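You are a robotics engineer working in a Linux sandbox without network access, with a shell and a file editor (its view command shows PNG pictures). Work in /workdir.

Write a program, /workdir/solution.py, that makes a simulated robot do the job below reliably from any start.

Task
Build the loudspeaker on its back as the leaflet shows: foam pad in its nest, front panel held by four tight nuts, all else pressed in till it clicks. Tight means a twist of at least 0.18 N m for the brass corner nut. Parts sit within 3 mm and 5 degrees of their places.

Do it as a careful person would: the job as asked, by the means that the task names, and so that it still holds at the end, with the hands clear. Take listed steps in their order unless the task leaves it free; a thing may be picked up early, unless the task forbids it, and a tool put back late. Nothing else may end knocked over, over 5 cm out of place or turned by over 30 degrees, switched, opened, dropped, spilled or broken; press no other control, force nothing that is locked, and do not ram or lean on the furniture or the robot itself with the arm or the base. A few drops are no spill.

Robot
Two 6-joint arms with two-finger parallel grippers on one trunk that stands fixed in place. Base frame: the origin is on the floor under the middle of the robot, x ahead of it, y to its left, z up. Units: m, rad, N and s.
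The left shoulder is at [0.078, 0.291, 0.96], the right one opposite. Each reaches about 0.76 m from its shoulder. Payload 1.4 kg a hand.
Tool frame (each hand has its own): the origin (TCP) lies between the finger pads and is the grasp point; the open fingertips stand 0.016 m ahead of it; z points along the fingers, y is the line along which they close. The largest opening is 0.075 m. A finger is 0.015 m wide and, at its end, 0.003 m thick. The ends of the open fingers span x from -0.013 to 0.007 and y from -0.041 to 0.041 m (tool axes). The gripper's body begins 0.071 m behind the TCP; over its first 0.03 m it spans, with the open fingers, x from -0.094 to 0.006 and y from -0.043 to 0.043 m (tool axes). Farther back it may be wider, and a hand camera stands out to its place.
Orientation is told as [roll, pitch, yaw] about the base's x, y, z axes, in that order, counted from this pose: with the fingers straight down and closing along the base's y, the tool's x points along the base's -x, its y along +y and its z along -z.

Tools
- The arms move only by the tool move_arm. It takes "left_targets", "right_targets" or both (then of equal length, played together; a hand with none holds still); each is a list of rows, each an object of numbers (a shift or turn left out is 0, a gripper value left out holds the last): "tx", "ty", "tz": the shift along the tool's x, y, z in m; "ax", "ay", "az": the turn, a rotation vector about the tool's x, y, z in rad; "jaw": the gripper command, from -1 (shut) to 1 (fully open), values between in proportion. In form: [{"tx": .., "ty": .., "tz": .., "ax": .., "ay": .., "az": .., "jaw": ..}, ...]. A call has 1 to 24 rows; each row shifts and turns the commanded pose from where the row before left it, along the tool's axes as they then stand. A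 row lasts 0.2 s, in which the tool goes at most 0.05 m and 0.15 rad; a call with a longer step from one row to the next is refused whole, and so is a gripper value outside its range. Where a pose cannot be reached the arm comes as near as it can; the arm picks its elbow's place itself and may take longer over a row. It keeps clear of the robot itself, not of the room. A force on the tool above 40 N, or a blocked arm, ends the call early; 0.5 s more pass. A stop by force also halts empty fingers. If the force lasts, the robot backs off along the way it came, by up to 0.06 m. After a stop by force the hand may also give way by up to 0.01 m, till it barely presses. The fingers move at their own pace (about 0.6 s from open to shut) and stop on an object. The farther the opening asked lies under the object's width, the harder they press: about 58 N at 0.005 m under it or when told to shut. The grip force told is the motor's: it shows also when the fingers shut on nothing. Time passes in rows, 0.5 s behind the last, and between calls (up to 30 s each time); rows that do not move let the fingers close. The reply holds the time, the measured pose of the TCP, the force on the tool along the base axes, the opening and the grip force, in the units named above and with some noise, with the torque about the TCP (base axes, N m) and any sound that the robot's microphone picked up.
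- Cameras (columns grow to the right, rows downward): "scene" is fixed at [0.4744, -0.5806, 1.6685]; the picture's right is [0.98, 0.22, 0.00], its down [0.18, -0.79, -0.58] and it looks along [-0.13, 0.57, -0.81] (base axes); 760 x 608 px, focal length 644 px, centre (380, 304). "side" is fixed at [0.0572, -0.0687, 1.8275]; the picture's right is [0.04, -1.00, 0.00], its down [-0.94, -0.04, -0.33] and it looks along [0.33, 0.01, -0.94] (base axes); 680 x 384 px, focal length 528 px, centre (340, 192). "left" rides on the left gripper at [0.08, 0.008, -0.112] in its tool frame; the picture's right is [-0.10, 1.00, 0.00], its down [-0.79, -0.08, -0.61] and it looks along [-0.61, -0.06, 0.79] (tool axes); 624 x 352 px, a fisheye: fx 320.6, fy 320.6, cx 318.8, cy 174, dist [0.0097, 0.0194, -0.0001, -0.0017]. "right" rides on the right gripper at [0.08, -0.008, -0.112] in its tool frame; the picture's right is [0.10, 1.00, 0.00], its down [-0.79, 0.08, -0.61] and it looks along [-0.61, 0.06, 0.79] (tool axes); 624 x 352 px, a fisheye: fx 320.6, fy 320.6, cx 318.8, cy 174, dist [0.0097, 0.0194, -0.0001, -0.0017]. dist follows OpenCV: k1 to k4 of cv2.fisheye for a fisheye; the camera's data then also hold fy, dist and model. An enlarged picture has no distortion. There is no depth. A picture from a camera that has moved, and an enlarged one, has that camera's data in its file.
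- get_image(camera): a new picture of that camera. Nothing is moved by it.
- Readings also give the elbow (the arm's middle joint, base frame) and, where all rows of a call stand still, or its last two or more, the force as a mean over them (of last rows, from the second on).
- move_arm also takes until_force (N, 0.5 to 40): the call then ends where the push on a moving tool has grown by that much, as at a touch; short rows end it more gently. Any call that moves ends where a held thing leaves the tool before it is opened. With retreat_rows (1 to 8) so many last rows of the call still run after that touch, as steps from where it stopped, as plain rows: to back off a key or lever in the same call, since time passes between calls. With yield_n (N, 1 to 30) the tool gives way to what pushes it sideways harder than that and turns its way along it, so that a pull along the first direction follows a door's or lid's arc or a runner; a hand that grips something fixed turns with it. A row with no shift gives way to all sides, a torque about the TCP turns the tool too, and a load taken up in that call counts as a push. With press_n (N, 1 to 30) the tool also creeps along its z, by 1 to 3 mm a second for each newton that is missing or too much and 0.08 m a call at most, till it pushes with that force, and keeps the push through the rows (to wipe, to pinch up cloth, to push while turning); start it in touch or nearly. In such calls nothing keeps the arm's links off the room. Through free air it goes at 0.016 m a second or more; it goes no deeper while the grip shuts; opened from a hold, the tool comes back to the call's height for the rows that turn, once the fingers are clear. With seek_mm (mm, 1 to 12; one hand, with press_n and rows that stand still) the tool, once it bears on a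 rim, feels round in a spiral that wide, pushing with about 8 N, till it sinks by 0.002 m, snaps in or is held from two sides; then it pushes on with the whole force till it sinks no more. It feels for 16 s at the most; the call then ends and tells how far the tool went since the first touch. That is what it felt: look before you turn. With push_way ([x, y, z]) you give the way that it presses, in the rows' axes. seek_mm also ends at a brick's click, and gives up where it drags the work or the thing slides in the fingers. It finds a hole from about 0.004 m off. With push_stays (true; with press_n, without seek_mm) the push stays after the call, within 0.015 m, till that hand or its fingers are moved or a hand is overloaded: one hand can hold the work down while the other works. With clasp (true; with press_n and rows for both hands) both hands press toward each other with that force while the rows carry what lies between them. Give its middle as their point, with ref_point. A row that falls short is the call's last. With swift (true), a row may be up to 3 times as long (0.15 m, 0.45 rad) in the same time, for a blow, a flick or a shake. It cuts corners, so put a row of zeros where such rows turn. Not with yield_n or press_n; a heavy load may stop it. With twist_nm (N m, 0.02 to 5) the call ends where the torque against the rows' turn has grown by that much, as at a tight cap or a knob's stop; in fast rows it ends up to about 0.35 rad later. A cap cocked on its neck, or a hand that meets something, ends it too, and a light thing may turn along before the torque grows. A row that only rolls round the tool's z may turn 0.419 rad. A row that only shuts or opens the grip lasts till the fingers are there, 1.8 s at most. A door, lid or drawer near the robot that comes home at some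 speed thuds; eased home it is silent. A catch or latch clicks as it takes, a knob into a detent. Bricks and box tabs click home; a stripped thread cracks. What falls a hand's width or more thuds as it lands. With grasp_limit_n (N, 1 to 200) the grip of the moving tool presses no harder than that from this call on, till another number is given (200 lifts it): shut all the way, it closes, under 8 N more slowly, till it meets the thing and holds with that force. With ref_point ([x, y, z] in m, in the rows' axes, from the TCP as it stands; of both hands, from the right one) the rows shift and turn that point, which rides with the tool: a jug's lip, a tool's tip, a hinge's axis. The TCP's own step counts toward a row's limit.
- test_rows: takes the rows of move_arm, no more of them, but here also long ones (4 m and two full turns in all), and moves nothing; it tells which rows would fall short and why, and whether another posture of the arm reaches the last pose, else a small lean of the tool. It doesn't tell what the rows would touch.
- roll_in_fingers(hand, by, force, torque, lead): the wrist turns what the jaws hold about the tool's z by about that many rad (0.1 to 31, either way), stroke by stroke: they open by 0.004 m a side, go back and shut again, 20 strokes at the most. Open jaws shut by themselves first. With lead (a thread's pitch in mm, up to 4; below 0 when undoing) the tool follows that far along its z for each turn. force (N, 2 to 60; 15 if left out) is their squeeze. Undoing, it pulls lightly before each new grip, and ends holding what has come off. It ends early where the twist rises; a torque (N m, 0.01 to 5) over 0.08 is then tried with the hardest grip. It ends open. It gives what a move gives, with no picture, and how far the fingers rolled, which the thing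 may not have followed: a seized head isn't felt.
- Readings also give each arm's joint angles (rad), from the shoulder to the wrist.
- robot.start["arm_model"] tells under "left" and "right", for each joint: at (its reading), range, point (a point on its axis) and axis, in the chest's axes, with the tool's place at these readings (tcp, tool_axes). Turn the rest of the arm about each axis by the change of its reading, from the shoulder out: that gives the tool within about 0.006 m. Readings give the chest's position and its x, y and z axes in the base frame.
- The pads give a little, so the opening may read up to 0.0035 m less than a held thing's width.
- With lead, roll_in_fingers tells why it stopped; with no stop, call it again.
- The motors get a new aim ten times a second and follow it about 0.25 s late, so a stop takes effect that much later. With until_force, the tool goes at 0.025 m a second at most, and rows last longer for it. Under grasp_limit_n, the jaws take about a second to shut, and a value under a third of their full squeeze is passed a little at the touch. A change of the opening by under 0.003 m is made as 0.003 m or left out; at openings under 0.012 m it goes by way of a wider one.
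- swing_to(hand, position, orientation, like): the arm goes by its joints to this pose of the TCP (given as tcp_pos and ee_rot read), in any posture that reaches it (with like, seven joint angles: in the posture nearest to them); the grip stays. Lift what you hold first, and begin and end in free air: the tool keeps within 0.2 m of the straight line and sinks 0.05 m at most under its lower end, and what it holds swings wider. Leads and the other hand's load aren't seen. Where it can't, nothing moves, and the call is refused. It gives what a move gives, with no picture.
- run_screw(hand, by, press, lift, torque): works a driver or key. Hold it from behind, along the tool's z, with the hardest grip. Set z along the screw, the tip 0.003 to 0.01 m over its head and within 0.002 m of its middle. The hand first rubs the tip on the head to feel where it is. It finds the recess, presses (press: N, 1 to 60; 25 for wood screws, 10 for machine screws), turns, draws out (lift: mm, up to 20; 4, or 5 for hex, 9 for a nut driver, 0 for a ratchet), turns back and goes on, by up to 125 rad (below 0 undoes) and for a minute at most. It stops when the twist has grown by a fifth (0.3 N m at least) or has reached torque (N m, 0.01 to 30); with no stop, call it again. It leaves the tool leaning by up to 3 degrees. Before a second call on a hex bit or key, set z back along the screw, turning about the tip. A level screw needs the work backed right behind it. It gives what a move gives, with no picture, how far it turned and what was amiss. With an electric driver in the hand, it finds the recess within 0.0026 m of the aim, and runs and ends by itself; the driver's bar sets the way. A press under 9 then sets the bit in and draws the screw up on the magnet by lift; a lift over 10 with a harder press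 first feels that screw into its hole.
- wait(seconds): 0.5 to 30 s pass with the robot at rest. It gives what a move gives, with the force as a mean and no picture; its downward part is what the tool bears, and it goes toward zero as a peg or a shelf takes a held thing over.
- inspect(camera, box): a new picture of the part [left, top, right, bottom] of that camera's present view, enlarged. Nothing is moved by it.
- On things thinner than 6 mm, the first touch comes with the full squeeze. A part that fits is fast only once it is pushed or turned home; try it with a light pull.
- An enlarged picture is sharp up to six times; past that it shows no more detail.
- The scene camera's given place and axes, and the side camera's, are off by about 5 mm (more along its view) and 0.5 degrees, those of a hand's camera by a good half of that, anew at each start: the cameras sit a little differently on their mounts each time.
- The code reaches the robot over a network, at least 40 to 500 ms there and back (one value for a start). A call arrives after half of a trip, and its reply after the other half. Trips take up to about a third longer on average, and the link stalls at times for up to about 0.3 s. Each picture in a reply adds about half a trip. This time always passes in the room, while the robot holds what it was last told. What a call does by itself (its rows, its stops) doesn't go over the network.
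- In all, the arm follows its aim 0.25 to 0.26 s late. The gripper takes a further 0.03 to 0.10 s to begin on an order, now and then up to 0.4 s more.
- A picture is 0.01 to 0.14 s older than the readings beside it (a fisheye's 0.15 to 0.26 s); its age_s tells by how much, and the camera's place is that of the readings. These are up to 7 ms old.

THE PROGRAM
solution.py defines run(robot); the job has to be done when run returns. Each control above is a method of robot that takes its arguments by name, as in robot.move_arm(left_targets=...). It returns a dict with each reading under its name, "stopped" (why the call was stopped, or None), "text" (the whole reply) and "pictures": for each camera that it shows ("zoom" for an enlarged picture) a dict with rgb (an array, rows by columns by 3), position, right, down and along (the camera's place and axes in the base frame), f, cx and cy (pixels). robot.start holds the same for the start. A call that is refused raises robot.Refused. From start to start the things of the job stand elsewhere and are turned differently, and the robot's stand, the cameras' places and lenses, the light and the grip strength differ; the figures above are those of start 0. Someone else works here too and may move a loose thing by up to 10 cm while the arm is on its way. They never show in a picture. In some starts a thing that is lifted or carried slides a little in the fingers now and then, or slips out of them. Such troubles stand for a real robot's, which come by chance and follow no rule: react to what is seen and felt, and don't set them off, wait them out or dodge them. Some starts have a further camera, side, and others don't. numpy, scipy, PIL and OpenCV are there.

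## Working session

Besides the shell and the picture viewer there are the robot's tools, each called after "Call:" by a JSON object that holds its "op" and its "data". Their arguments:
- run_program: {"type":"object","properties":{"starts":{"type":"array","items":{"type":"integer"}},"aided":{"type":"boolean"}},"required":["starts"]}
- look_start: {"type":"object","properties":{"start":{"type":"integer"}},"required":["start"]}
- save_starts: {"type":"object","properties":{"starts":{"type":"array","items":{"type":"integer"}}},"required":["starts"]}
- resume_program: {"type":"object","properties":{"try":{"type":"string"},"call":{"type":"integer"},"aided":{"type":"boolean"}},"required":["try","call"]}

Start 0 reads:
time: 0.0
left_tcp_pos: [0.2887, 0.1661, 1.0132]
left_ee_rot: [-0.012, -0.001, -0.012]
left_force: [0.1, 1.1, -1.2]
left_ft_torque: [-0.02, 0.01, 0.01]
left_gripper_width: 0.0749
left_grasp_force: 0.0
left_joint angles: [0.452, 0.122, 0.0, 1.566, 1.449, 1.56, 0.442]
left_elbow: [0.1068, 0.2769, 1.222]
right_tcp_pos: [0.2746, -0.4472, 1.0089]
right_ee_rot: [-0.014, 0.009, -0.016]
right_force: [0.4, 0.3, 0.0]
right_ft_torque: [-0.01, 0.03, -0.03]
right_gripper_width: 0.0749
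right_grasp_force: 0.0
right_joint angles: [-0.511, 0.103, 0.0, 1.604, 1.435, 1.588, -0.494]
right_elbow: [0.1011, -0.3229, 1.2231]
chest position: [-0.0001, 0.0001, 0.9597]
chest axes: [[1.0, 0.0, 0.0], [0.0, 1.0, 0.0], [0.0, 0.0, 1.0]]
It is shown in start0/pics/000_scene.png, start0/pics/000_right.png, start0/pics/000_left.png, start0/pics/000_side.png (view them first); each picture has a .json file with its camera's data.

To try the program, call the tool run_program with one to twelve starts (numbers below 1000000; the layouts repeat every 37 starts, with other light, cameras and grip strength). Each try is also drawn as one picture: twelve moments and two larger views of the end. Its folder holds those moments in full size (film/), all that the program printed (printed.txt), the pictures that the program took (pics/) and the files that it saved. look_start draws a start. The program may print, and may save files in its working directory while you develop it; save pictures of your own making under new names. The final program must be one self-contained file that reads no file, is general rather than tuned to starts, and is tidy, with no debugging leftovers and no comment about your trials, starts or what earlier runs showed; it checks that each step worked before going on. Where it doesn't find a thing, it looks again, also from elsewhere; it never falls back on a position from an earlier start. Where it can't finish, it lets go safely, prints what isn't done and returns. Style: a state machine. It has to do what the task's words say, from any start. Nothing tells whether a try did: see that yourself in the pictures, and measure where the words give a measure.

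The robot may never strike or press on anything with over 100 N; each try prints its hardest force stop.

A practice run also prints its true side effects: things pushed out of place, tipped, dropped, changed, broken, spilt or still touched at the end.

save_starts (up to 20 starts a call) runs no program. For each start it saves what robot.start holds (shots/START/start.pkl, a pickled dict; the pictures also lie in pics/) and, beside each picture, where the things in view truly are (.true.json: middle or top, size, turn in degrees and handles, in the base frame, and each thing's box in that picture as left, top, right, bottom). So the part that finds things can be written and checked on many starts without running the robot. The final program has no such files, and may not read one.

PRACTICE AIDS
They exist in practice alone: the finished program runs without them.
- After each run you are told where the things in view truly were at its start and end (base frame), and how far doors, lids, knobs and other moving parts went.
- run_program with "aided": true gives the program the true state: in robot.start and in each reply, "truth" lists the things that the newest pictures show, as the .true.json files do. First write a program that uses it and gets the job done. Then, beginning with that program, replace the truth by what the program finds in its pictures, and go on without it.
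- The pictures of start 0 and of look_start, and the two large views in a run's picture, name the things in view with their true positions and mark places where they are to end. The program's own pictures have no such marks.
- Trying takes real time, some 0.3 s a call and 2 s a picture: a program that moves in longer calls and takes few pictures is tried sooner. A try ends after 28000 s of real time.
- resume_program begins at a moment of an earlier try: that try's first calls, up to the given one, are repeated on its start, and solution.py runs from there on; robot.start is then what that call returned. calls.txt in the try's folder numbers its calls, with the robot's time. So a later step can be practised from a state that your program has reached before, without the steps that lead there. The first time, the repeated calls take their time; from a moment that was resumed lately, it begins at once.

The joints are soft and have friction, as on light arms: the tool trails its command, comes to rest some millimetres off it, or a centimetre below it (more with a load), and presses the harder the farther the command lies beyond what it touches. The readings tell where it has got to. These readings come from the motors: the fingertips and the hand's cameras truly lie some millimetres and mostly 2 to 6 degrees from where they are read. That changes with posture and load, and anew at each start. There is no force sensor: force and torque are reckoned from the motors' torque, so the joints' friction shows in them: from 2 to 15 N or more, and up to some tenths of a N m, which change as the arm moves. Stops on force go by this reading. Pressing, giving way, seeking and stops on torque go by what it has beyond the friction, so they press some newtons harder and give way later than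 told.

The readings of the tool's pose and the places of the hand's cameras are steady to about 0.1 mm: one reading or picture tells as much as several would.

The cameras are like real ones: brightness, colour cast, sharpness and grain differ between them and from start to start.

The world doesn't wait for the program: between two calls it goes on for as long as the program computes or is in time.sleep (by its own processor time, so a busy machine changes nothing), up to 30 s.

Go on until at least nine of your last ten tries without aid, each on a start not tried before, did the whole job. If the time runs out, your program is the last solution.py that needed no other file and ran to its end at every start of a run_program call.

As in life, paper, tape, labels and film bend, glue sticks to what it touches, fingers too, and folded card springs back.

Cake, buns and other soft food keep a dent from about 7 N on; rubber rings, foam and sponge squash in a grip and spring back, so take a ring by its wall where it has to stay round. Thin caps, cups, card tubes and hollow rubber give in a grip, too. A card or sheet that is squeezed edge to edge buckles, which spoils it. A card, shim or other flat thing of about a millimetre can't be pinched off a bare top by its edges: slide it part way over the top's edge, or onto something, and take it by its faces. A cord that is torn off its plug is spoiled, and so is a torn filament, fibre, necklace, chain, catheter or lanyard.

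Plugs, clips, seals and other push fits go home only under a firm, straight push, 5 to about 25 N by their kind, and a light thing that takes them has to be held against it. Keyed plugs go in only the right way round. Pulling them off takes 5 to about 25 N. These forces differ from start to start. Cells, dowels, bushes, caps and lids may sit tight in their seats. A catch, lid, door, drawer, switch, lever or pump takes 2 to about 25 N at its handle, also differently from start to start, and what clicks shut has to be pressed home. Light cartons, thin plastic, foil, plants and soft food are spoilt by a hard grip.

```bash
cd /workdir; ls -laR . | head -60; nproc; free -g; python3 -c "import cv2, numpy, scipy; print(cv2.__version__, numpy.__version__, scipy.__version__)"; pip list 2>/dev/null
```

```text
.:
total 16
drwxr-xr-x  4 agent agent 4096 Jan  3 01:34 .
drwxr-xr-x 22 root  root  4096 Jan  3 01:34 ..
drwxr-xr-x  2 agent agent 4096 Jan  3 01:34 pics
drwxr-xr-x  3 agent agent 4096 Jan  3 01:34 start0

./pics:
total 8
drwxr-xr-x 2 agent agent 4096 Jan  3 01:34 .
drwxr-xr-x 4 agent agent 4096 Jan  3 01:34 ..

./start0:
total 12
drwxr-xr-x 3 agent agent 4096 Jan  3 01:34 .
drwxr-xr-x 4 agent agent 4096 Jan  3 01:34 ..
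drwxr-xr-x 2 agent agent 4096 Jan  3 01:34 pics

./start0/pics:
total 1808
drwxr-xr-x 2 agent agent   4096 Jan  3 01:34 .
drwxr-xr-x 3 agent agent   4096 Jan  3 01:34 ..
-rw-r--r-- 1 agent agent    275 Jan  1  1970 000_left.json
-rw-r--r-- 1 agent agent 330769 Jan  1  1970 000_left.png
-rw-r--r-- 1 agent agent    275 Jan  1  1970 000_right.json
-rw-r--r-- 1 agent agent 377215 Jan  1  1970 000_right.png
-rw-r--r-- 1 agent agent    198 Jan  1  1970 000_scene.json
-rw-r--r-- 1 agent agent 694835 Jan  1  1970 000_scene.png
-rw-r--r-- 1 agent agent    199 Jan  1  1970 000_side.json
-rw-r--r-- 1 agent agent 416106 Jan  1  1970 000_side.png
2
               total        used        free      shared  buff/cache   available
Mem:               3           0           3           0           0           3
Swap:              0           0           0
4.12.0 2.3.5 1.16.1
```

View /workdir/start0/pics/000_scene.png

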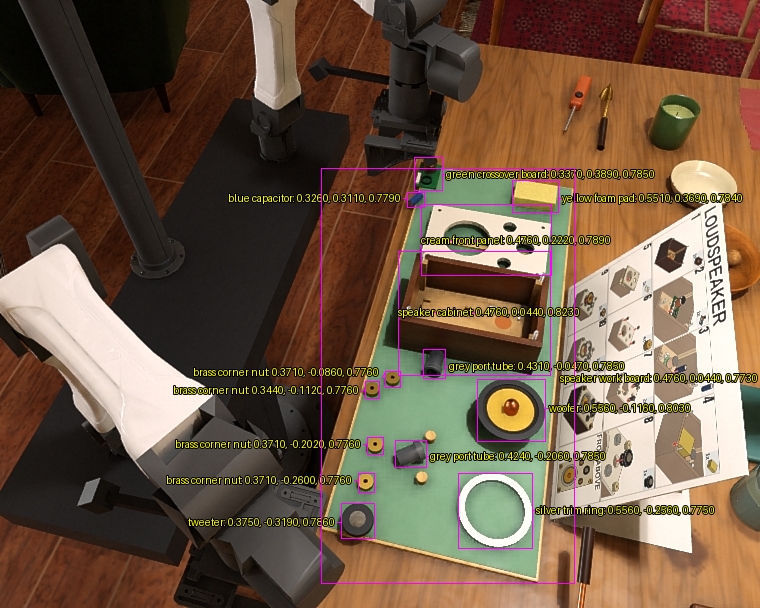

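View /workdir/start0/pics/000_right.png

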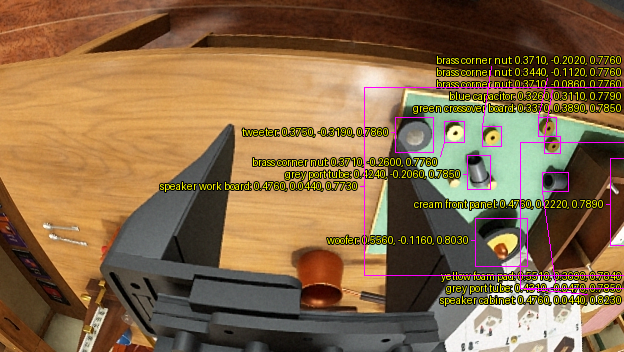

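View /workdir/start0/pics/000_left.png

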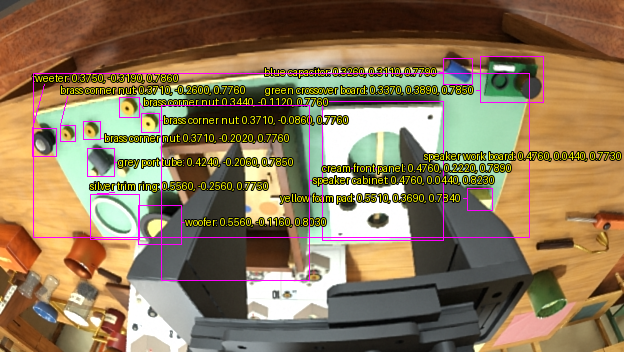

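View /workdir/start0/pics/000_side.png

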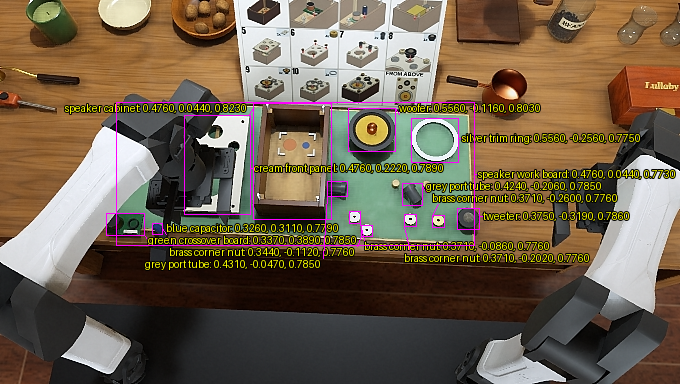

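Call:
{"op": "save_starts", "data": {"starts": [0,1,2,3,4,5,6,7,8,9,10,11,12,13,14,15,16,17,18,19]}}

```text
shots/0: start.pkl, pics/000_scene.true.json, pics/000_right.true.json, pics/000_left.true.json, pics/000_side.true.json
shots/1: start.pkl, pics/000_scene.true.json, pics/000_right.true.json, pics/000_left.true.json, pics/000_side.true.json
shots/2: start.pkl, pics/000_scene.true.json, pics/000_right.true.json, pics/000_left.true.json, pics/000_side.true.json
shots/3: start.pkl, pics/000_scene.true.json, pics/000_right.true.json, pics/000_left.true.json, pics/000_side.true.json
shots/4: start.pkl, pics/000_scene.true.json, pics/000_right.true.json, pics/000_left.true.json, pics/000_side.true.json
shots/5: start.pkl, pics/000_scene.true.json, pics/000_right.true.json, pics/000_left.true.json, pics/000_side.true.json
shots/6: start.pkl, pics/000_scene.true.json, pics/000_right.true.json, pics/000_left.true.json, pics/000_side.true.json
shots/7: start.pkl, pics/000_scene.true.json, pics/000_right.true.json, pics/000_left.true.json, pics/000_side.true.json
shots/8: start.pkl, pics/000_scene.true.json, pics/000_right.true.json, pics/000_left.true.json, pics/000_side.true.json
shots/9: start.pkl, pics/000_scene.true.json, pics/000_right.true.json, pics/000_left.true.json, pics/000_side.true.json
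shots/10: start.pkl, pics/000_scene.true.json, pics/000_right.true.json, pics/000_left.true.json, pics/000_side.true.json
shots/11: start.pkl, pics/000_scene.true.json, pics/000_right.true.json, pics/000_left.true.json, pics/000_side.true.json
shots/12: start.pkl, pics/000_scene.true.json, pics/000_right.true.json, pics/000_left.true.json, pics/000_side.true.json
shots/13: start.pkl, pics/000_scene.true.json, pics/000_right.true.json, pics/000_left.true.json, pics/000_side.true.json
shots/14: start.pkl, pics/000_scene.true.json, pics/000_right.true.json, pics/000_left.true.json, pics/000_side.true.json
shots/15: start.pkl, pics/000_scene.true.json, pics/000_right.true.json, pics/000_left.true.json, pics/000_side.true.json
shots/16: start.pkl, pics/000_scene.true.json, pics/000_right.true.json, pics/000_left.true.json, pics/000_side.true.json
shots/17: start.pkl, pics/000_scene.true.json, pics/000_right.true.json, pics/000_left.true.json, pics/000_side.true.json
shots/18: start.pkl, pics/000_scene.true.json, pics/000_right.true.json, pics/000_left.true.json, pics/000_side.true.json
shots/19: start.pkl, pics/000_scene.true.json, pics/000_right.true.json, pics/000_left.true.json, pics/000_side.true.json
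```

```bash
cd /workdir; cat start0/pics/*.json; cat > solution.py <<'EOF'
import numpy as np
from PIL import Image
def run(robot):
    print(robot.start.keys())
    print({k:v for k,v in robot.start.items() if k not in ('pictures',)})
    print([m for m in dir(robot) if not m.startswith('_')])
    boxes=[('scene',[545,195,760,540]),('scene',[600,195,760,330]),('scene',[560,260,720,400]),('scene',[600,300,760,440]),('scene',[550,380,720,530]),
           ('side',[230,0,450,110]),('side',[235,0,345,105]),('side',[335,0,445,105]),('side',[240,95,350,230]),('side',[330,100,490,245]),
           ('scene',[385,245,555,370]),('scene',[400,150,570,280]),('scene',[330,345,460,545]),('scene',[450,370,560,560]),('left',[430,40,560,120])]
    for c,b in boxes:
        r=robot.inspect(camera=c,box=b)
        print(c,b,r['text'],{k:(v if k!='rgb' else v.shape) for k,v in r['pictures']['zoom'].items()})
EOF
```

```text
{"position": [0.2086, 0.1764, 1.1236], "right": [0.1087, 0.994, -0.0109], "down": [0.7851, -0.0792, 0.6143], "along": [0.6097, -0.0753, -0.789], "f": 320.6, "cx": 318.8, "cy": 174.0, "fy": 320.6, "dist": [0.0097, 0.0194, -0.0001, -0.0017], "model": "fisheye", "age_s": 0.241}{"position": [0.1945, -0.452, 1.1214], "right": [-0.081, 0.9967, -0.0126], "down": [0.7933, 0.0721, 0.6046], "along": [0.6034, 0.0389, -0.7965], "f": 320.6, "cx": 318.8, "cy": 174.0, "fy": 320.6, "dist": [0.0097, 0.0194, -0.0001, -0.0017], "model": "fisheye", "age_s": 0.212}{"position": [0.4744, -0.5806, 1.6685], "right": [0.9751, 0.2219, 0.0], "down": [0.1802, -0.7917, -0.5838], "along": [-0.1295, 0.5692, -0.8119], "f": 644.5, "cx": 380.0, "cy": 304.0, "age_s": 0.065}{"position": [0.0572, -0.0687, 1.8275], "right": [0.0431, -0.9991, 0.0], "down": [-0.9432, -0.0407, -0.3296], "along": [0.3293, 0.0142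, -0.9441], "f": 527.5, "cx": 340.0, "cy": 192.0, "age_s": 0.093}
```

Call:
{"op": "run_program", "data": {"starts": [0], "aided": true}}

```text
start 0: the program ran to its end; ended at 2 s after 15 calls; force stops 0; side effects: none; picture: runs/002_start0/film.png
truly, at the start (base frame, m): yellow foam pad middle [0.551, 0.369, 0.784], turned -90.0 degrees; cream front panel middle [0.476, 0.222, 0.789], turned -90.0 degrees; green crossover board middle [0.337, 0.389, 0.785], turned -90.0 degrees; blue capacitor middle [0.326, 0.311, 0.779], turned 12.0 degrees; brass corner nut middle [0.371, -0.086, 0.776], turned -90.0 degrees; brass corner nut middle [0.344, -0.112, 0.776], turned -170.0 degrees; brass corner nut middle [0.371, -0.202, 0.776], turned -90.0 degrees; brass corner nut middle [0.371, -0.26, 0.776], turned -90.0 degrees; woofer middle [0.556, -0.116, 0.803], turned -90.0 degrees; silver trim ring middle [0.556, -0.256, 0.775], turned -90.0 degrees; tweeter middle [0.375, -0.319, 0.786], turned -124.0 degrees; grey port tube middle [0.424, -0.206, 0.785], turned -145.0 degrees; grey port tube middle [0.431, -0.047, 0.785], turned 86.0 degrees; speaker cabinet middle [0.476, 0.044, 0.823], turned -90.0 degrees; speaker work board middle [0.476, 0.044, 0.773], turned -90.0 degrees
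truly, at the end (base frame, m): yellow foam pad middle [0.551, 0.369, 0.784], turned -90.0 degrees; cream front panel middle [0.476, 0.222, 0.789], turned -90.0 degrees; green crossover board middle [0.337, 0.389, 0.785], turned -90.0 degrees; blue capacitor middle [0.326, 0.311, 0.779], turned 12.0 degrees; brass corner nut middle [0.371, -0.086, 0.776], turned -90.0 degrees; brass corner nut middle [0.344, -0.112, 0.776], turned -170.0 degrees; brass corner nut middle [0.371, -0.202, 0.776], turned -90.0 degrees; brass corner nut middle [0.371, -0.26, 0.776], turned -90.0 degrees; woofer middle [0.556, -0.116, 0.803], turned -90.0 degrees; silver trim ring middle [0.556, -0.256, 0.775], turned -90.0 degrees; tweeter middle [0.375, -0.319, 0.786], turned -124.0 degrees; grey port tube middle [0.424, -0.206, 0.785], turned -145.0 degrees; grey port tube middle [0.431, -0.047, 0.785], turned 86.0 degrees; speaker cabinet middle [0.476, 0.044, 0.823], turned -90.0 degrees; speaker work board middle [0.476, 0.044, 0.773], turned -90.0 degrees
, -0.9991,  0.    ]), 'down': array([-0.9432, -0.0407, -0.3296]), 'along': array([ 0.3293,  0.0142, -0.9441]), 'f': 1929.2, 'cx': 157.1, 'cy': 702.2, 'age_s': 0.054, 'rgb': (384, 680, 3)}
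side [240, 95, 350, 230] 2.84 times; it has an f, cx and cy of its own {'position': array([ 0.0572, -0.0687,  1.8275]), 'right': array([ 0.0431, -0.9991,  0.    ]), 'down': array([-0.9432, -0.0407, -0.3296]), 'along': array([ 0.3293,  0.0142, -0.9441]), 'f': 1500.5, 'cx': 468.0, 'cy': 275.9, 'age_s': 0.087, 'rgb': (384, 680, 3)}
side [330, 100, 490, 245] 2.65 times; it has an f, cx and cy of its own {'position': array([ 0.0572, -0.0687,  1.8275]), 'right': array([ 0.0431, -0.9991,  0.    ]), 'down': array([-0.9432, -0.0407, -0.3296]), 'along': array([ 0.3293,  0.0142, -0.9441]), 'f': 1397.0, 'cx': 154.6, 'cy': 243.6, 'age_s': 0.054, 'rgb': (384, 680, 3)}
scene [385, 245, 555, 370] 4.47 times; it has an f, cx and cy of its own {'position': array([ 0.4744, -0.5806,  1.6685]), 'right': array([0.9751, 0.2219, 0.    ]), 'down': array([ 0.1802, -0.7917, -0.5838]), 'along': array([-0.1295,  0.5692, -0.8119]), 'f': 2881.2, 'cx': -22.4, 'cy': 288.4, 'age_s': 0.06, 'rgb': (608, 760, 3)}
scene [400, 150, 570, 280] 4.47 times; it has an f, cx and cy of its own {'position': array([ 0.4744, -0.5806,  1.6685]), 'right': array([0.9751, 0.2219, 0.    ]), 'down': array([ 0.1802, -0.7917, -0.5838]), 'along': array([-0.1295,  0.5692, -0.8119]), 'f': 2881.2, 'cx': -89.4, 'cy': 701.9, 'age_s': 0.046, 'rgb': (608, 760, 3)}
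scene [330, 345, 460, 545] 3.04 times; it has an f, cx and cy of its own {'position': array([ 0.4744, -0.5806,  1.6685]), 'right': array([0.9751, 0.2219, 0.    ]), 'down': array([ 0.1802, -0.7917, -0.5838]), 'along': array([-0.1295,  0.5692, -0.8119]), 'f': 1959.2, 'cx': 334.4, 'cy': -124.6, 'age_s': 0.089, 'rgb': (608, 760, 3)}
scene [450, 370, 560, 560] 3.20 times; it has an f, cx and cy of its own {'position': array([ 0.4744, -0.5806,  1.6685]), 'right': array([0.9751, 0.2219, 0.    ]), 'down': array([ 0.1802, -0.7917, -0.5838]), 'along': array([-0.1295,  0.5692, -0.8119]), 'f': 2062.3, 'cx': -20.0, 'cy': -211.2, 'age_s': 0.066, 'rgb': (608, 760, 3)}
left [430, 40, 560, 120] 3.12 times; it has an f, cx and cy of its own {'position': array([0.2086, 0.1764, 1.1236]), 'right': array([ 0.1087,  0.994 , -0.0109]), 'down': array([ 0.7851, -0.0792,  0.6143]), 'along': array([ 0.6098, -0.0753, -0.789 ]), 'f': 999.8, 'cx': -364.2, 'cy': 674.7, 'age_s': 0.251, 'rgb': (624, 624, 3)}
```

```bash
cd /workdir; ls -R runs | head -60; head -c 9000 runs/002_start0/printed.txt; cat shots/0/pics/000_scene.true.json; cat runs/002_start0/calls.txt
```

```text
runs:
002_start0

runs/002_start0:
calls.txt
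film
film.png
pics
printed.txt
solution.py

runs/002_start0/film:
00_0s.png
01_0s.png
02_0s.png
03_0s.png
04_0s.png
05_0s.png
06_2s.png
07_2s.png
08_2s.png
09_2s.png
10_2s.png
11_2s.png

runs/002_start0/pics:
000_left.json
000_left.png
000_right.json
000_right.png
000_scene.json
000_scene.png
000_side.json
000_side.png
001_zoom.json
001_zoom.png
002_zoom.json
002_zoom.png
003_zoom.json
003_zoom.png
004_zoom.json
004_zoom.png
005_zoom.json
005_zoom.png
006_zoom.json
006_zoom.png
007_zoom.json
007_zoom.png
008_zoom.json
008_zoom.png
009_zoom.json
009_zoom.png
010_zoom.json
010_zoom.png
011_zoom.json
011_zoom.png
012_zoom.json
012_zoom.png
013_zoom.json
013_zoom.png
dict_keys(['stopped', 'text', 'time', 'left_tcp_pos', 'left_ee_rot', 'left_force', 'left_ft_torque', 'left_gripper_width', 'left_grasp_force', 'left_joint angles', 'left_elbow', 'right_tcp_pos', 'right_ee_rot', 'right_force', 'right_ft_torque', 'right_gripper_width', 'right_grasp_force', 'right_joint angles', 'right_elbow', 'chest position', 'chest axes', 'truth', 'pictures', 'arm_model'])
{'stopped': None, 'text': 'time: 0.0\nleft_tcp_pos: [0.2887, 0.1661, 1.0132]\nleft_ee_rot: [-0.012, -0.001, -0.012]\nleft_force: [0.1, 1.1, -1.2]\nleft_ft_torque: [-0.02, 0.01, 0.01]\nleft_gripper_width: 0.0749\nleft_grasp_force: 0.0\nleft_joint angles: [0.452, 0.122, 0.0, 1.566, 1.449, 1.56, 0.442]\nleft_elbow: [0.1068, 0.2769, 1.222]\nright_tcp_pos: [0.2746, -0.4472, 1.0089]\nright_ee_rot: [-0.014, 0.009, -0.016]\nright_force: [0.4, 0.3, 0.0]\nright_ft_torque: [-0.01, 0.03, -0.03]\nright_gripper_width: 0.0749\nright_grasp_force: 0.0\nright_joint angles: [-0.511, 0.103, 0.0, 1.604, 1.435, 1.588, -0.494]\nright_elbow: [0.1011, -0.3229, 1.2231]\nchest position: [-0.0001, 0.0001, 0.9597]\nchest axes: [[1.0, 0.0, 0.0], [0.0, 1.0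, 0.0], [0.0, 0.0, 1.0]]', 'time': 0.0, 'left_tcp_pos': [0.2887, 0.1661, 1.0132], 'left_ee_rot': [-0.012, -0.001, -0.012], 'left_force': [0.1, 1.1, -1.2], 'left_ft_torque': [-0.02, 0.01, 0.01], 'left_gripper_width': 0.0749, 'left_grasp_force': 0.0, 'left_joint angles': [0.452, 0.122, 0.0, 1.566, 1.449, 1.56, 0.442], 'left_elbow': [0.1068, 0.2769, 1.222], 'right_tcp_pos': [0.2746, -0.4472, 1.0089], 'right_ee_rot': [-0.014, 0.009, -0.016], 'right_force': [0.4, 0.3, 0.0], 'right_ft_torque': [-0.01, 0.03, -0.03], 'right_gripper_width': 0.0749, 'right_grasp_force': 0.0, 'right_joint angles': [-0.511, 0.103, 0.0, 1.604, 1.435, 1.588, -0.494], 'right_elbow': [0.1011, -0.3229, 1.2231], 'chest position': [-0.0001, 0.0001, 0.9597], 'chest axes': [[1.0, 0.0, 0.0], [0.0, 1.0, 0.0], [0.0, 0.0, 1.0]], 'truth': [{'name': 'yellow foam pad', 'centre': [0.551, 0.369, 0.784], 'size': [0.05, 0.08, 0.026], 'yaw': -90.0, 'tilt': 0, 'foot_top_z': [0.771, 0.797]}, {'name': 'cream front panel', 'centre': [0.476, 0.222, 0.789], 'size': [0.14, 0.22, 0.009], 'yaw': -90.0, 'tilt': 0, 'foot_top_z': [0.785, 0.794]}, {'name': 'green crossover board', 'centre': [0.337, 0.389, 0.785], 'size': [0.07, 0.044, 0.028], 'yaw': -90.0, 'tilt': 0, 'foot_top_z': [0.771, 0.799]}, {'name': 'blue capacitor', 'centre': [0.326, 0.311, 0.779], 'size': [0.016, 0.016, 0.032], 'yaw': 12.0, 'tilt': 90, 'foot_top_z': [0.771, 0.787]}, {'name': 'brass corner nut', 'centre': [0.371, -0.086, 0.776], 'size': [0.023, 0.023, 0.011], 'yaw': -90.0, 'tilt': 0, 'foot_top_z': [0.771, 0.782]}, {'name': 'brass corner nut', 'centre': [0.344, -0.112, 0.776], 'size': [0.023, 0.023, 0.011], 'yaw': -170.0, 'tilt': 0, 'foot_top_z': [0.771, 0.782]}, {'name': 'brass corner nut', 'centre': [0.371, -0.202, 0.776], 'size': [0.023, 0.023, 0.011], 'yaw':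 -90.0, 'tilt': 0, 'foot_top_z': [0.771, 0.782]}, {'name': 'brass corner nut', 'centre': [0.371, -0.26, 0.776], 'size': [0.023, 0.023, 0.011], 'yaw': -90.0, 'tilt': 0, 'foot_top_z': [0.771, 0.782]}, {'name': 'woofer', 'centre': [0.556, -0.116, 0.803], 'size': [0.1, 0.1, 0.065], 'yaw': -90.0, 'tilt': 0, 'foot_top_z': [0.771, 0.836]}, {'name': 'silver trim ring', 'centre': [0.556, -0.256, 0.775], 'size': [0.102, 0.102, 0.009], 'yaw': -90.0, 'tilt': 0, 'foot_top_z': [0.771, 0.78]}, {'name': 'tweeter', 'centre': [0.375, -0.319, 0.786], 'size': [0.044, 0.044, 0.031], 'yaw': -124.0, 'tilt': 0, 'foot_top_z': [0.771, 0.802]}, {'name': 'grey port tube', 'centre': [0.424, -0.206, 0.785], 'size': [0.03, 0.03, 0.039], 'yaw': -145.0, 'tilt': 84, 'foot_top_z': [0.768, 0.802]}, {'name': 'grey port tube', 'centre': [0.431, -0.047, 0.785], 'size': [0.03, 0.03, 0.039], 'yaw': 86.0, 'tilt': 84, 'foot_top_z': [0.768, 0.802]}, {'name': 'speaker cabinet', 'centre': [0.476, 0.044, 0.823], 'size': [0.14, 0.22, 0.105], 'yaw': -90.0, 'tilt': 0, 'foot_top_z': [0.771, 0.876]}, {'name': 'speaker work board', 'centre': [0.476, 0.044, 0.773], 'size': [0.76, 0.3, 0.026], 'yaw': -90.0, 'tilt': 0, 'foot_top_z': [0.76, 0.786]}], 'arm_model': {'left': {'at': [0.45274, 0.12165, 0.00017, 1.56469, 1.44862, 1.5605, 0.44122], 'range': [[-2.58309, 3.01942], [-1.53589, 2.05949], [0.0, 0.0], [0.03491, 3.05433], [-1.53589, 1.53589], [0.03491, 3.10669], [-2.05949, 2.05949]], 'point': [[0.06, 0.3, -0.0409], [0.078, 0.2912, 0.0], [0.078, 0.2912, 0.0], [0.1068, 0.2772, 0.2621], [0.3318, 0.1677, 0.2934], [0.3678, 0.1503, 0.2197], [0.3323, 0.1671, 0.1841]], 'axis': [[0.0, 0.0, -1.0], [0.4374, 0.8993, 0.0], [0.0, 0.0, 0.0], [0.4374, 0.8993, 0.0], [0.4374, 0.8993, 0.0], [0.8992, -0.4374, 0.0067], [-0.0015, 0.0121, 0.9999]],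 'slides': [False, False, False, False, False, False, False], 'tcp': [0.2885, 0.166, 0.0531], 'tool_axes': [[-0.9999, 0.0116, -0.0016], [0.0116, 0.9999, -0.0121], [0.0015, -0.0121, -0.9999]]}, 'right': {'at': [-0.51051, 0.10332, 0.0, 1.60361, 1.43501, 1.58773, -0.49428], 'range': [[-2.58309, 3.01942], [-1.53589, 2.05949], [0.0, 0.0], [0.03491, 3.05433], [-1.53589, 1.53589], [0.03491, 3.10669], [-2.05949, 2.05949]], 'point': [[0.06, -0.3, -0.0409], [0.0775, -0.3098, 0.0], [0.0775, -0.3098, 0.0], [0.1012, -0.323, 0.2626], [0.3201, -0.4456, 0.2888], [0.3545, -0.4649, 0.2148], [0.3197, -0.4462, 0.1795]], 'axis': [[0.0, 0.0, 1.0], [0.4886, 0.8725, 0.0], [0.0, 0.0, 0.0], [0.4886, 0.8725, 0.0], [0.4886, 0.8725, 0.0], [-0.8725, 0.4886, 0.0003], [-0.0085, -0.0145, -0.9999]], 'slides': [False, False, False, False, False, False, False], 'tcp': [0.2746, -0.4473, 0.0489], 'tool_axes': [[-0.9998, 0.0163, 0.0083], [0.0161, 0.9998, -0.0147], [-0.0085, -0.0145, -0.9999]]}}}
['Refused', 'start']
scene [545, 195, 760, 540] 1.76 times; it has an f, cx and cy of its own {'position': array([ 0.4744, -0.5806,  1.6685]), 'right': array([0.9751, 0.2219, 0.    ]), 'down': array([ 0.1802, -0.7917, -0.5838]), 'along': array([-0.1295,  0.5692, -0.8119]), 'f': 1135.8, 'cx': 90.3, 'cy': 192.1, 'age_s': 0.079, 'rgb': (608, 760, 3)}
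scene [600, 195, 760, 330] 4.50 times; it has an f, cx and cy of its own {'position': array([ 0.4744, -0.5806,  1.6685]), 'right': array([0.9751, 0.2219, 0.    ]), 'down': array([ 0.1802, -0.7917, -0.5838]), 'along': array([-0.1295,  0.5692, -0.8119]), 'f': 2902.5, 'cx': -951.4, 'cy': 490.9, 'age_s': 0.065, 'rgb': (608, 760, 3)}
scene [560, 260, 720, 400] 4.34 times; it has an f, cx and cy of its own {'position': array([ 0.4744, -0.5806,  1.6685]), 'right': array([0.9751, 0.2219, 0.    ]), 'down': array([ 0.1802, -0.7917, -0.5838]), 'along': array([-0.1295,  0.5692, -0.8119]), 'f': 2798.9, 'cx': -749.1, 'cy': 191.1, 'age_s': 0.108, 'rgb': (608, 760, 3)}
scene [600, 300, 760, 440] 4.34 times; it has an f, cx and cy of its own {'position': array([ 0.4744, -0.5806,  1.6685]), 'right': array([0.9751, 0.2219, 0.    ]), 'down': array([ 0.1802, -0.7917, -0.5838]), 'along': array([-0.1295,  0.5692, -0.8119]), 'f': 2798.9, 'cx': -890.3, 'cy': 17.4, 'age_s': 0.075, 'rgb': (608, 760, 3)}
scene [550, 380, 720, 530] 4.05 times; it has an f, cx and cy of its own {'position': array([ 0.4744, -0.5806,  1.6685]), 'right': array([0.9751, 0.2219, 0.    ]), 'down': array([ 0.1802, -0.7917, -0.5838]), 'along': array([-0.1295,  0.5692, -0.8119]), 'f': 2612.3, 'cx': -653.6, 'cy': -308.1, 'age_s': 0.051, 'rgb': (608, 760, 3)}
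side [230, 0, 450, 110] 3.09 times; it has an f, cx and cy of its own {'position': array([ 0.0572, -0.0687,  1.8275]), 'right': array([ 0.0431, -0.9991,  0.    ]), 'down': array([-0.9432, -0.0407, -0.3296]), 'along': array([ 0.3293,  0.0142, -0.9441]), 'f': 1630.5, 'cx': 340.0, 'cy': 593.5, 'age_s': 0.045, 'rgb': (384, 680, 3)}
side [235, 0, 345, 105] 3.66 times; it has an f, cx and cy of its own {'position': array([ 0.0572, -0.0687,  1.8275]), 'right': array([ 0.0431, -0.9991,  0.    ]), 'down': array([-0.9432, -0.0407, -0.3296]), 'along': array([ 0.3293,  0.0142, -0.9441]), 'f': 1929.2, 'cx': 522.9, 'cy': 702.2, 'age_s': 0.078, 'rgb': (384, 680, 3)}
side [335, 0, 445, 105] 3.66 times; it has an f, cx and cy of its own {'position': array([ 0.0572, -0.0687,  1.8275]), 'right': array([ 0.0431, -0.9991,  0.    ]), 'down': array([-0.9432, -0.0407, -0.3296]), 'along': array([ 0.3293,  0.0142, -0.9441]), 'f': 1929.2, 'cx': 157.1, 'cy': 702.2, 'age_s': 0.054, 'rgb': (384, 680, 3)}
side [240, 95, 350, 230] 2.84 times; it has an f, cx and cy of its own {'position': array([ 0.0572, -0.0687,  1.8275]), 'right': array([ 0.0431, -0.9991,  0.    ]), 'down': array([-0.9432, -0.0407, -0.3296]), 'along': array([ 0.3293,  0.0142, -0.9441]), 'f': 1500.5, 'cx': 468.0, 'cy': 275.9, 'age_s': 0.087, 'rgb': (384, 680, 3)}
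side [330, 100, 490, 245] 2.65 times; it has an f, cx and cy of its own {'position': array([ 0.0572, -0.0687,  1.8275]), 'right': array([ 0.0431, -0.9991,  0.    ]), 'down': array([-0.9432, -0.0407, -0.3296]), 'along': array([ 0.3293,  0.0142, -0.9441]), 'f': 1397.0, 'cx': 154.6, 'cy': 243.6, 'age_{"time_s": 0.0, "things": [{"name": "yellow foam pad", "centre": [0.551, 0.369, 0.784], "size": [0.05, 0.08, 0.026], "yaw": -90.0, "tilt": 0, "foot_top_z": [0.771, 0.797], "box": [512, 180, 558, 212]}, {"name": "cream front panel", "centre": [0.476, 0.222, 0.789], "size": [0.14, 0.22, 0.009], "yaw": -90.0, "tilt": 0, "foot_top_z": [0.785, 0.794], "box": [421, 204, 551, 275]}, {"name": "green crossover board", "centre": [0.337, 0.389, 0.785], "size": [0.07, 0.044, 0.028], "yaw": -90.0, "tilt": 0, "foot_top_z": [0.771, 0.799], "box": [414, 157, 442, 190]}, {"name": "blue capacitor", "centre": [0.326, 0.311, 0.779], "size": [0.016, 0.016, 0.032], "yaw": 12.0, "tilt": 90, "foot_top_z": [0.771, 0.787], "box": [407, 192, 424, 207]}, {"name": "brass corner nut", "centre": [0.371, -0.086, 0.776], "size": [0.023, 0.023, 0.011], "yaw": -90.0, "tilt": 0, "foot_top_z": [0.771, 0.782], "box": [385, 371, 400, 387]}, {"name": "brass corner nut", "centre": [0.344, -0.112, 0.776], "size": [0.023, 0.023, 0.011], "yaw": -170.0, "tilt": 0, "foot_top_z": [0.771, 0.782], "box": [365, 381, 379, 398]}, {"name": "brass corner nut", "centre": [0.371, -0.202, 0.776], "size": [0.023, 0.023, 0.011], "yaw": -90.0, "tilt": 0, "foot_top_z": [0.771, 0.782], "box": [367, 437, 383, 454]}, {"name": "brass corner nut", "centre": [0.371, -0.26, 0.776], "size": [0.023, 0.023, 0.011], "yaw": -90.0, "tilt": 0, "foot_top_z": [0.771, 0.782], "box": [358, 473, 374, 492]}, {"name": "woofer", "centre": [0.556, -0.116, 0.803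], "size": [0.1, 0.1, 0.065], "yaw": -90.0, "tilt": 0, "foot_top_z": [0.771, 0.836], "box": [477, 379, 545, 441]}, {"name": "silver trim ring", "centre": [0.556, -0.256, 0.775], "size": [0.102, 0.102, 0.009], "yaw": -90.0, "tilt": 0, "foot_top_z": [0.771, 0.78], "box": [458, 473, 532, 548]}, {"name": "tweeter", "centre": [0.375, -0.319, 0.786], "size": [0.044, 0.044, 0.031], "yaw": -124.0, "tilt": 0, "foot_top_z": [0.771, 0.802], "box": [341, 503, 374, 538]}, {"name": "grey port tube", "centre": [0.424, -0.206, 0.785], "size": [0.03, 0.03, 0.039], "yaw": -145.0, "tilt": 84, "foot_top_z": [0.768, 0.802], "box": [395, 440, 426, 467]}, {"name": "grey port tube", "centre": [0.431, -0.047, 0.785], "size": [0.03, 0.03, 0.039], "yaw": 86.0, "tilt": 84, "foot_top_z": [0.768, 0.802], "box": [423, 349, 445, 378]}, {"name": "speaker cabinet", "centre": [0.476, 0.044, 0.823], "size": [0.14, 0.22, 0.105], "yaw": -90.0, "tilt": 0, "foot_top_z": [0.771, 0.876], "box": [398, 251, 550, 375]}, {"name": "speaker work board", "centre": [0.476, 0.044, 0.773], "size": [0.76, 0.3, 0.026], "yaw": -90.0, "tilt": 0, "foot_top_z": [0.76, 0.786], "box": [321, 168, 574, 583]}]}1 0.1 s inspect
2 0.2 s inspect
3 0.3 s inspect
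4 0.4 s inspect
5 0.5 s inspect
6 0.6 s inspect
7 0.7 s inspect
8 0.8 s inspect
9 0.9 s inspect
10 1.0 s inspect
11 1.1 s inspect
12 1.2 s inspect
13 1.4 s inspect
14 1.5 s inspect
15 1.6 s inspect
```

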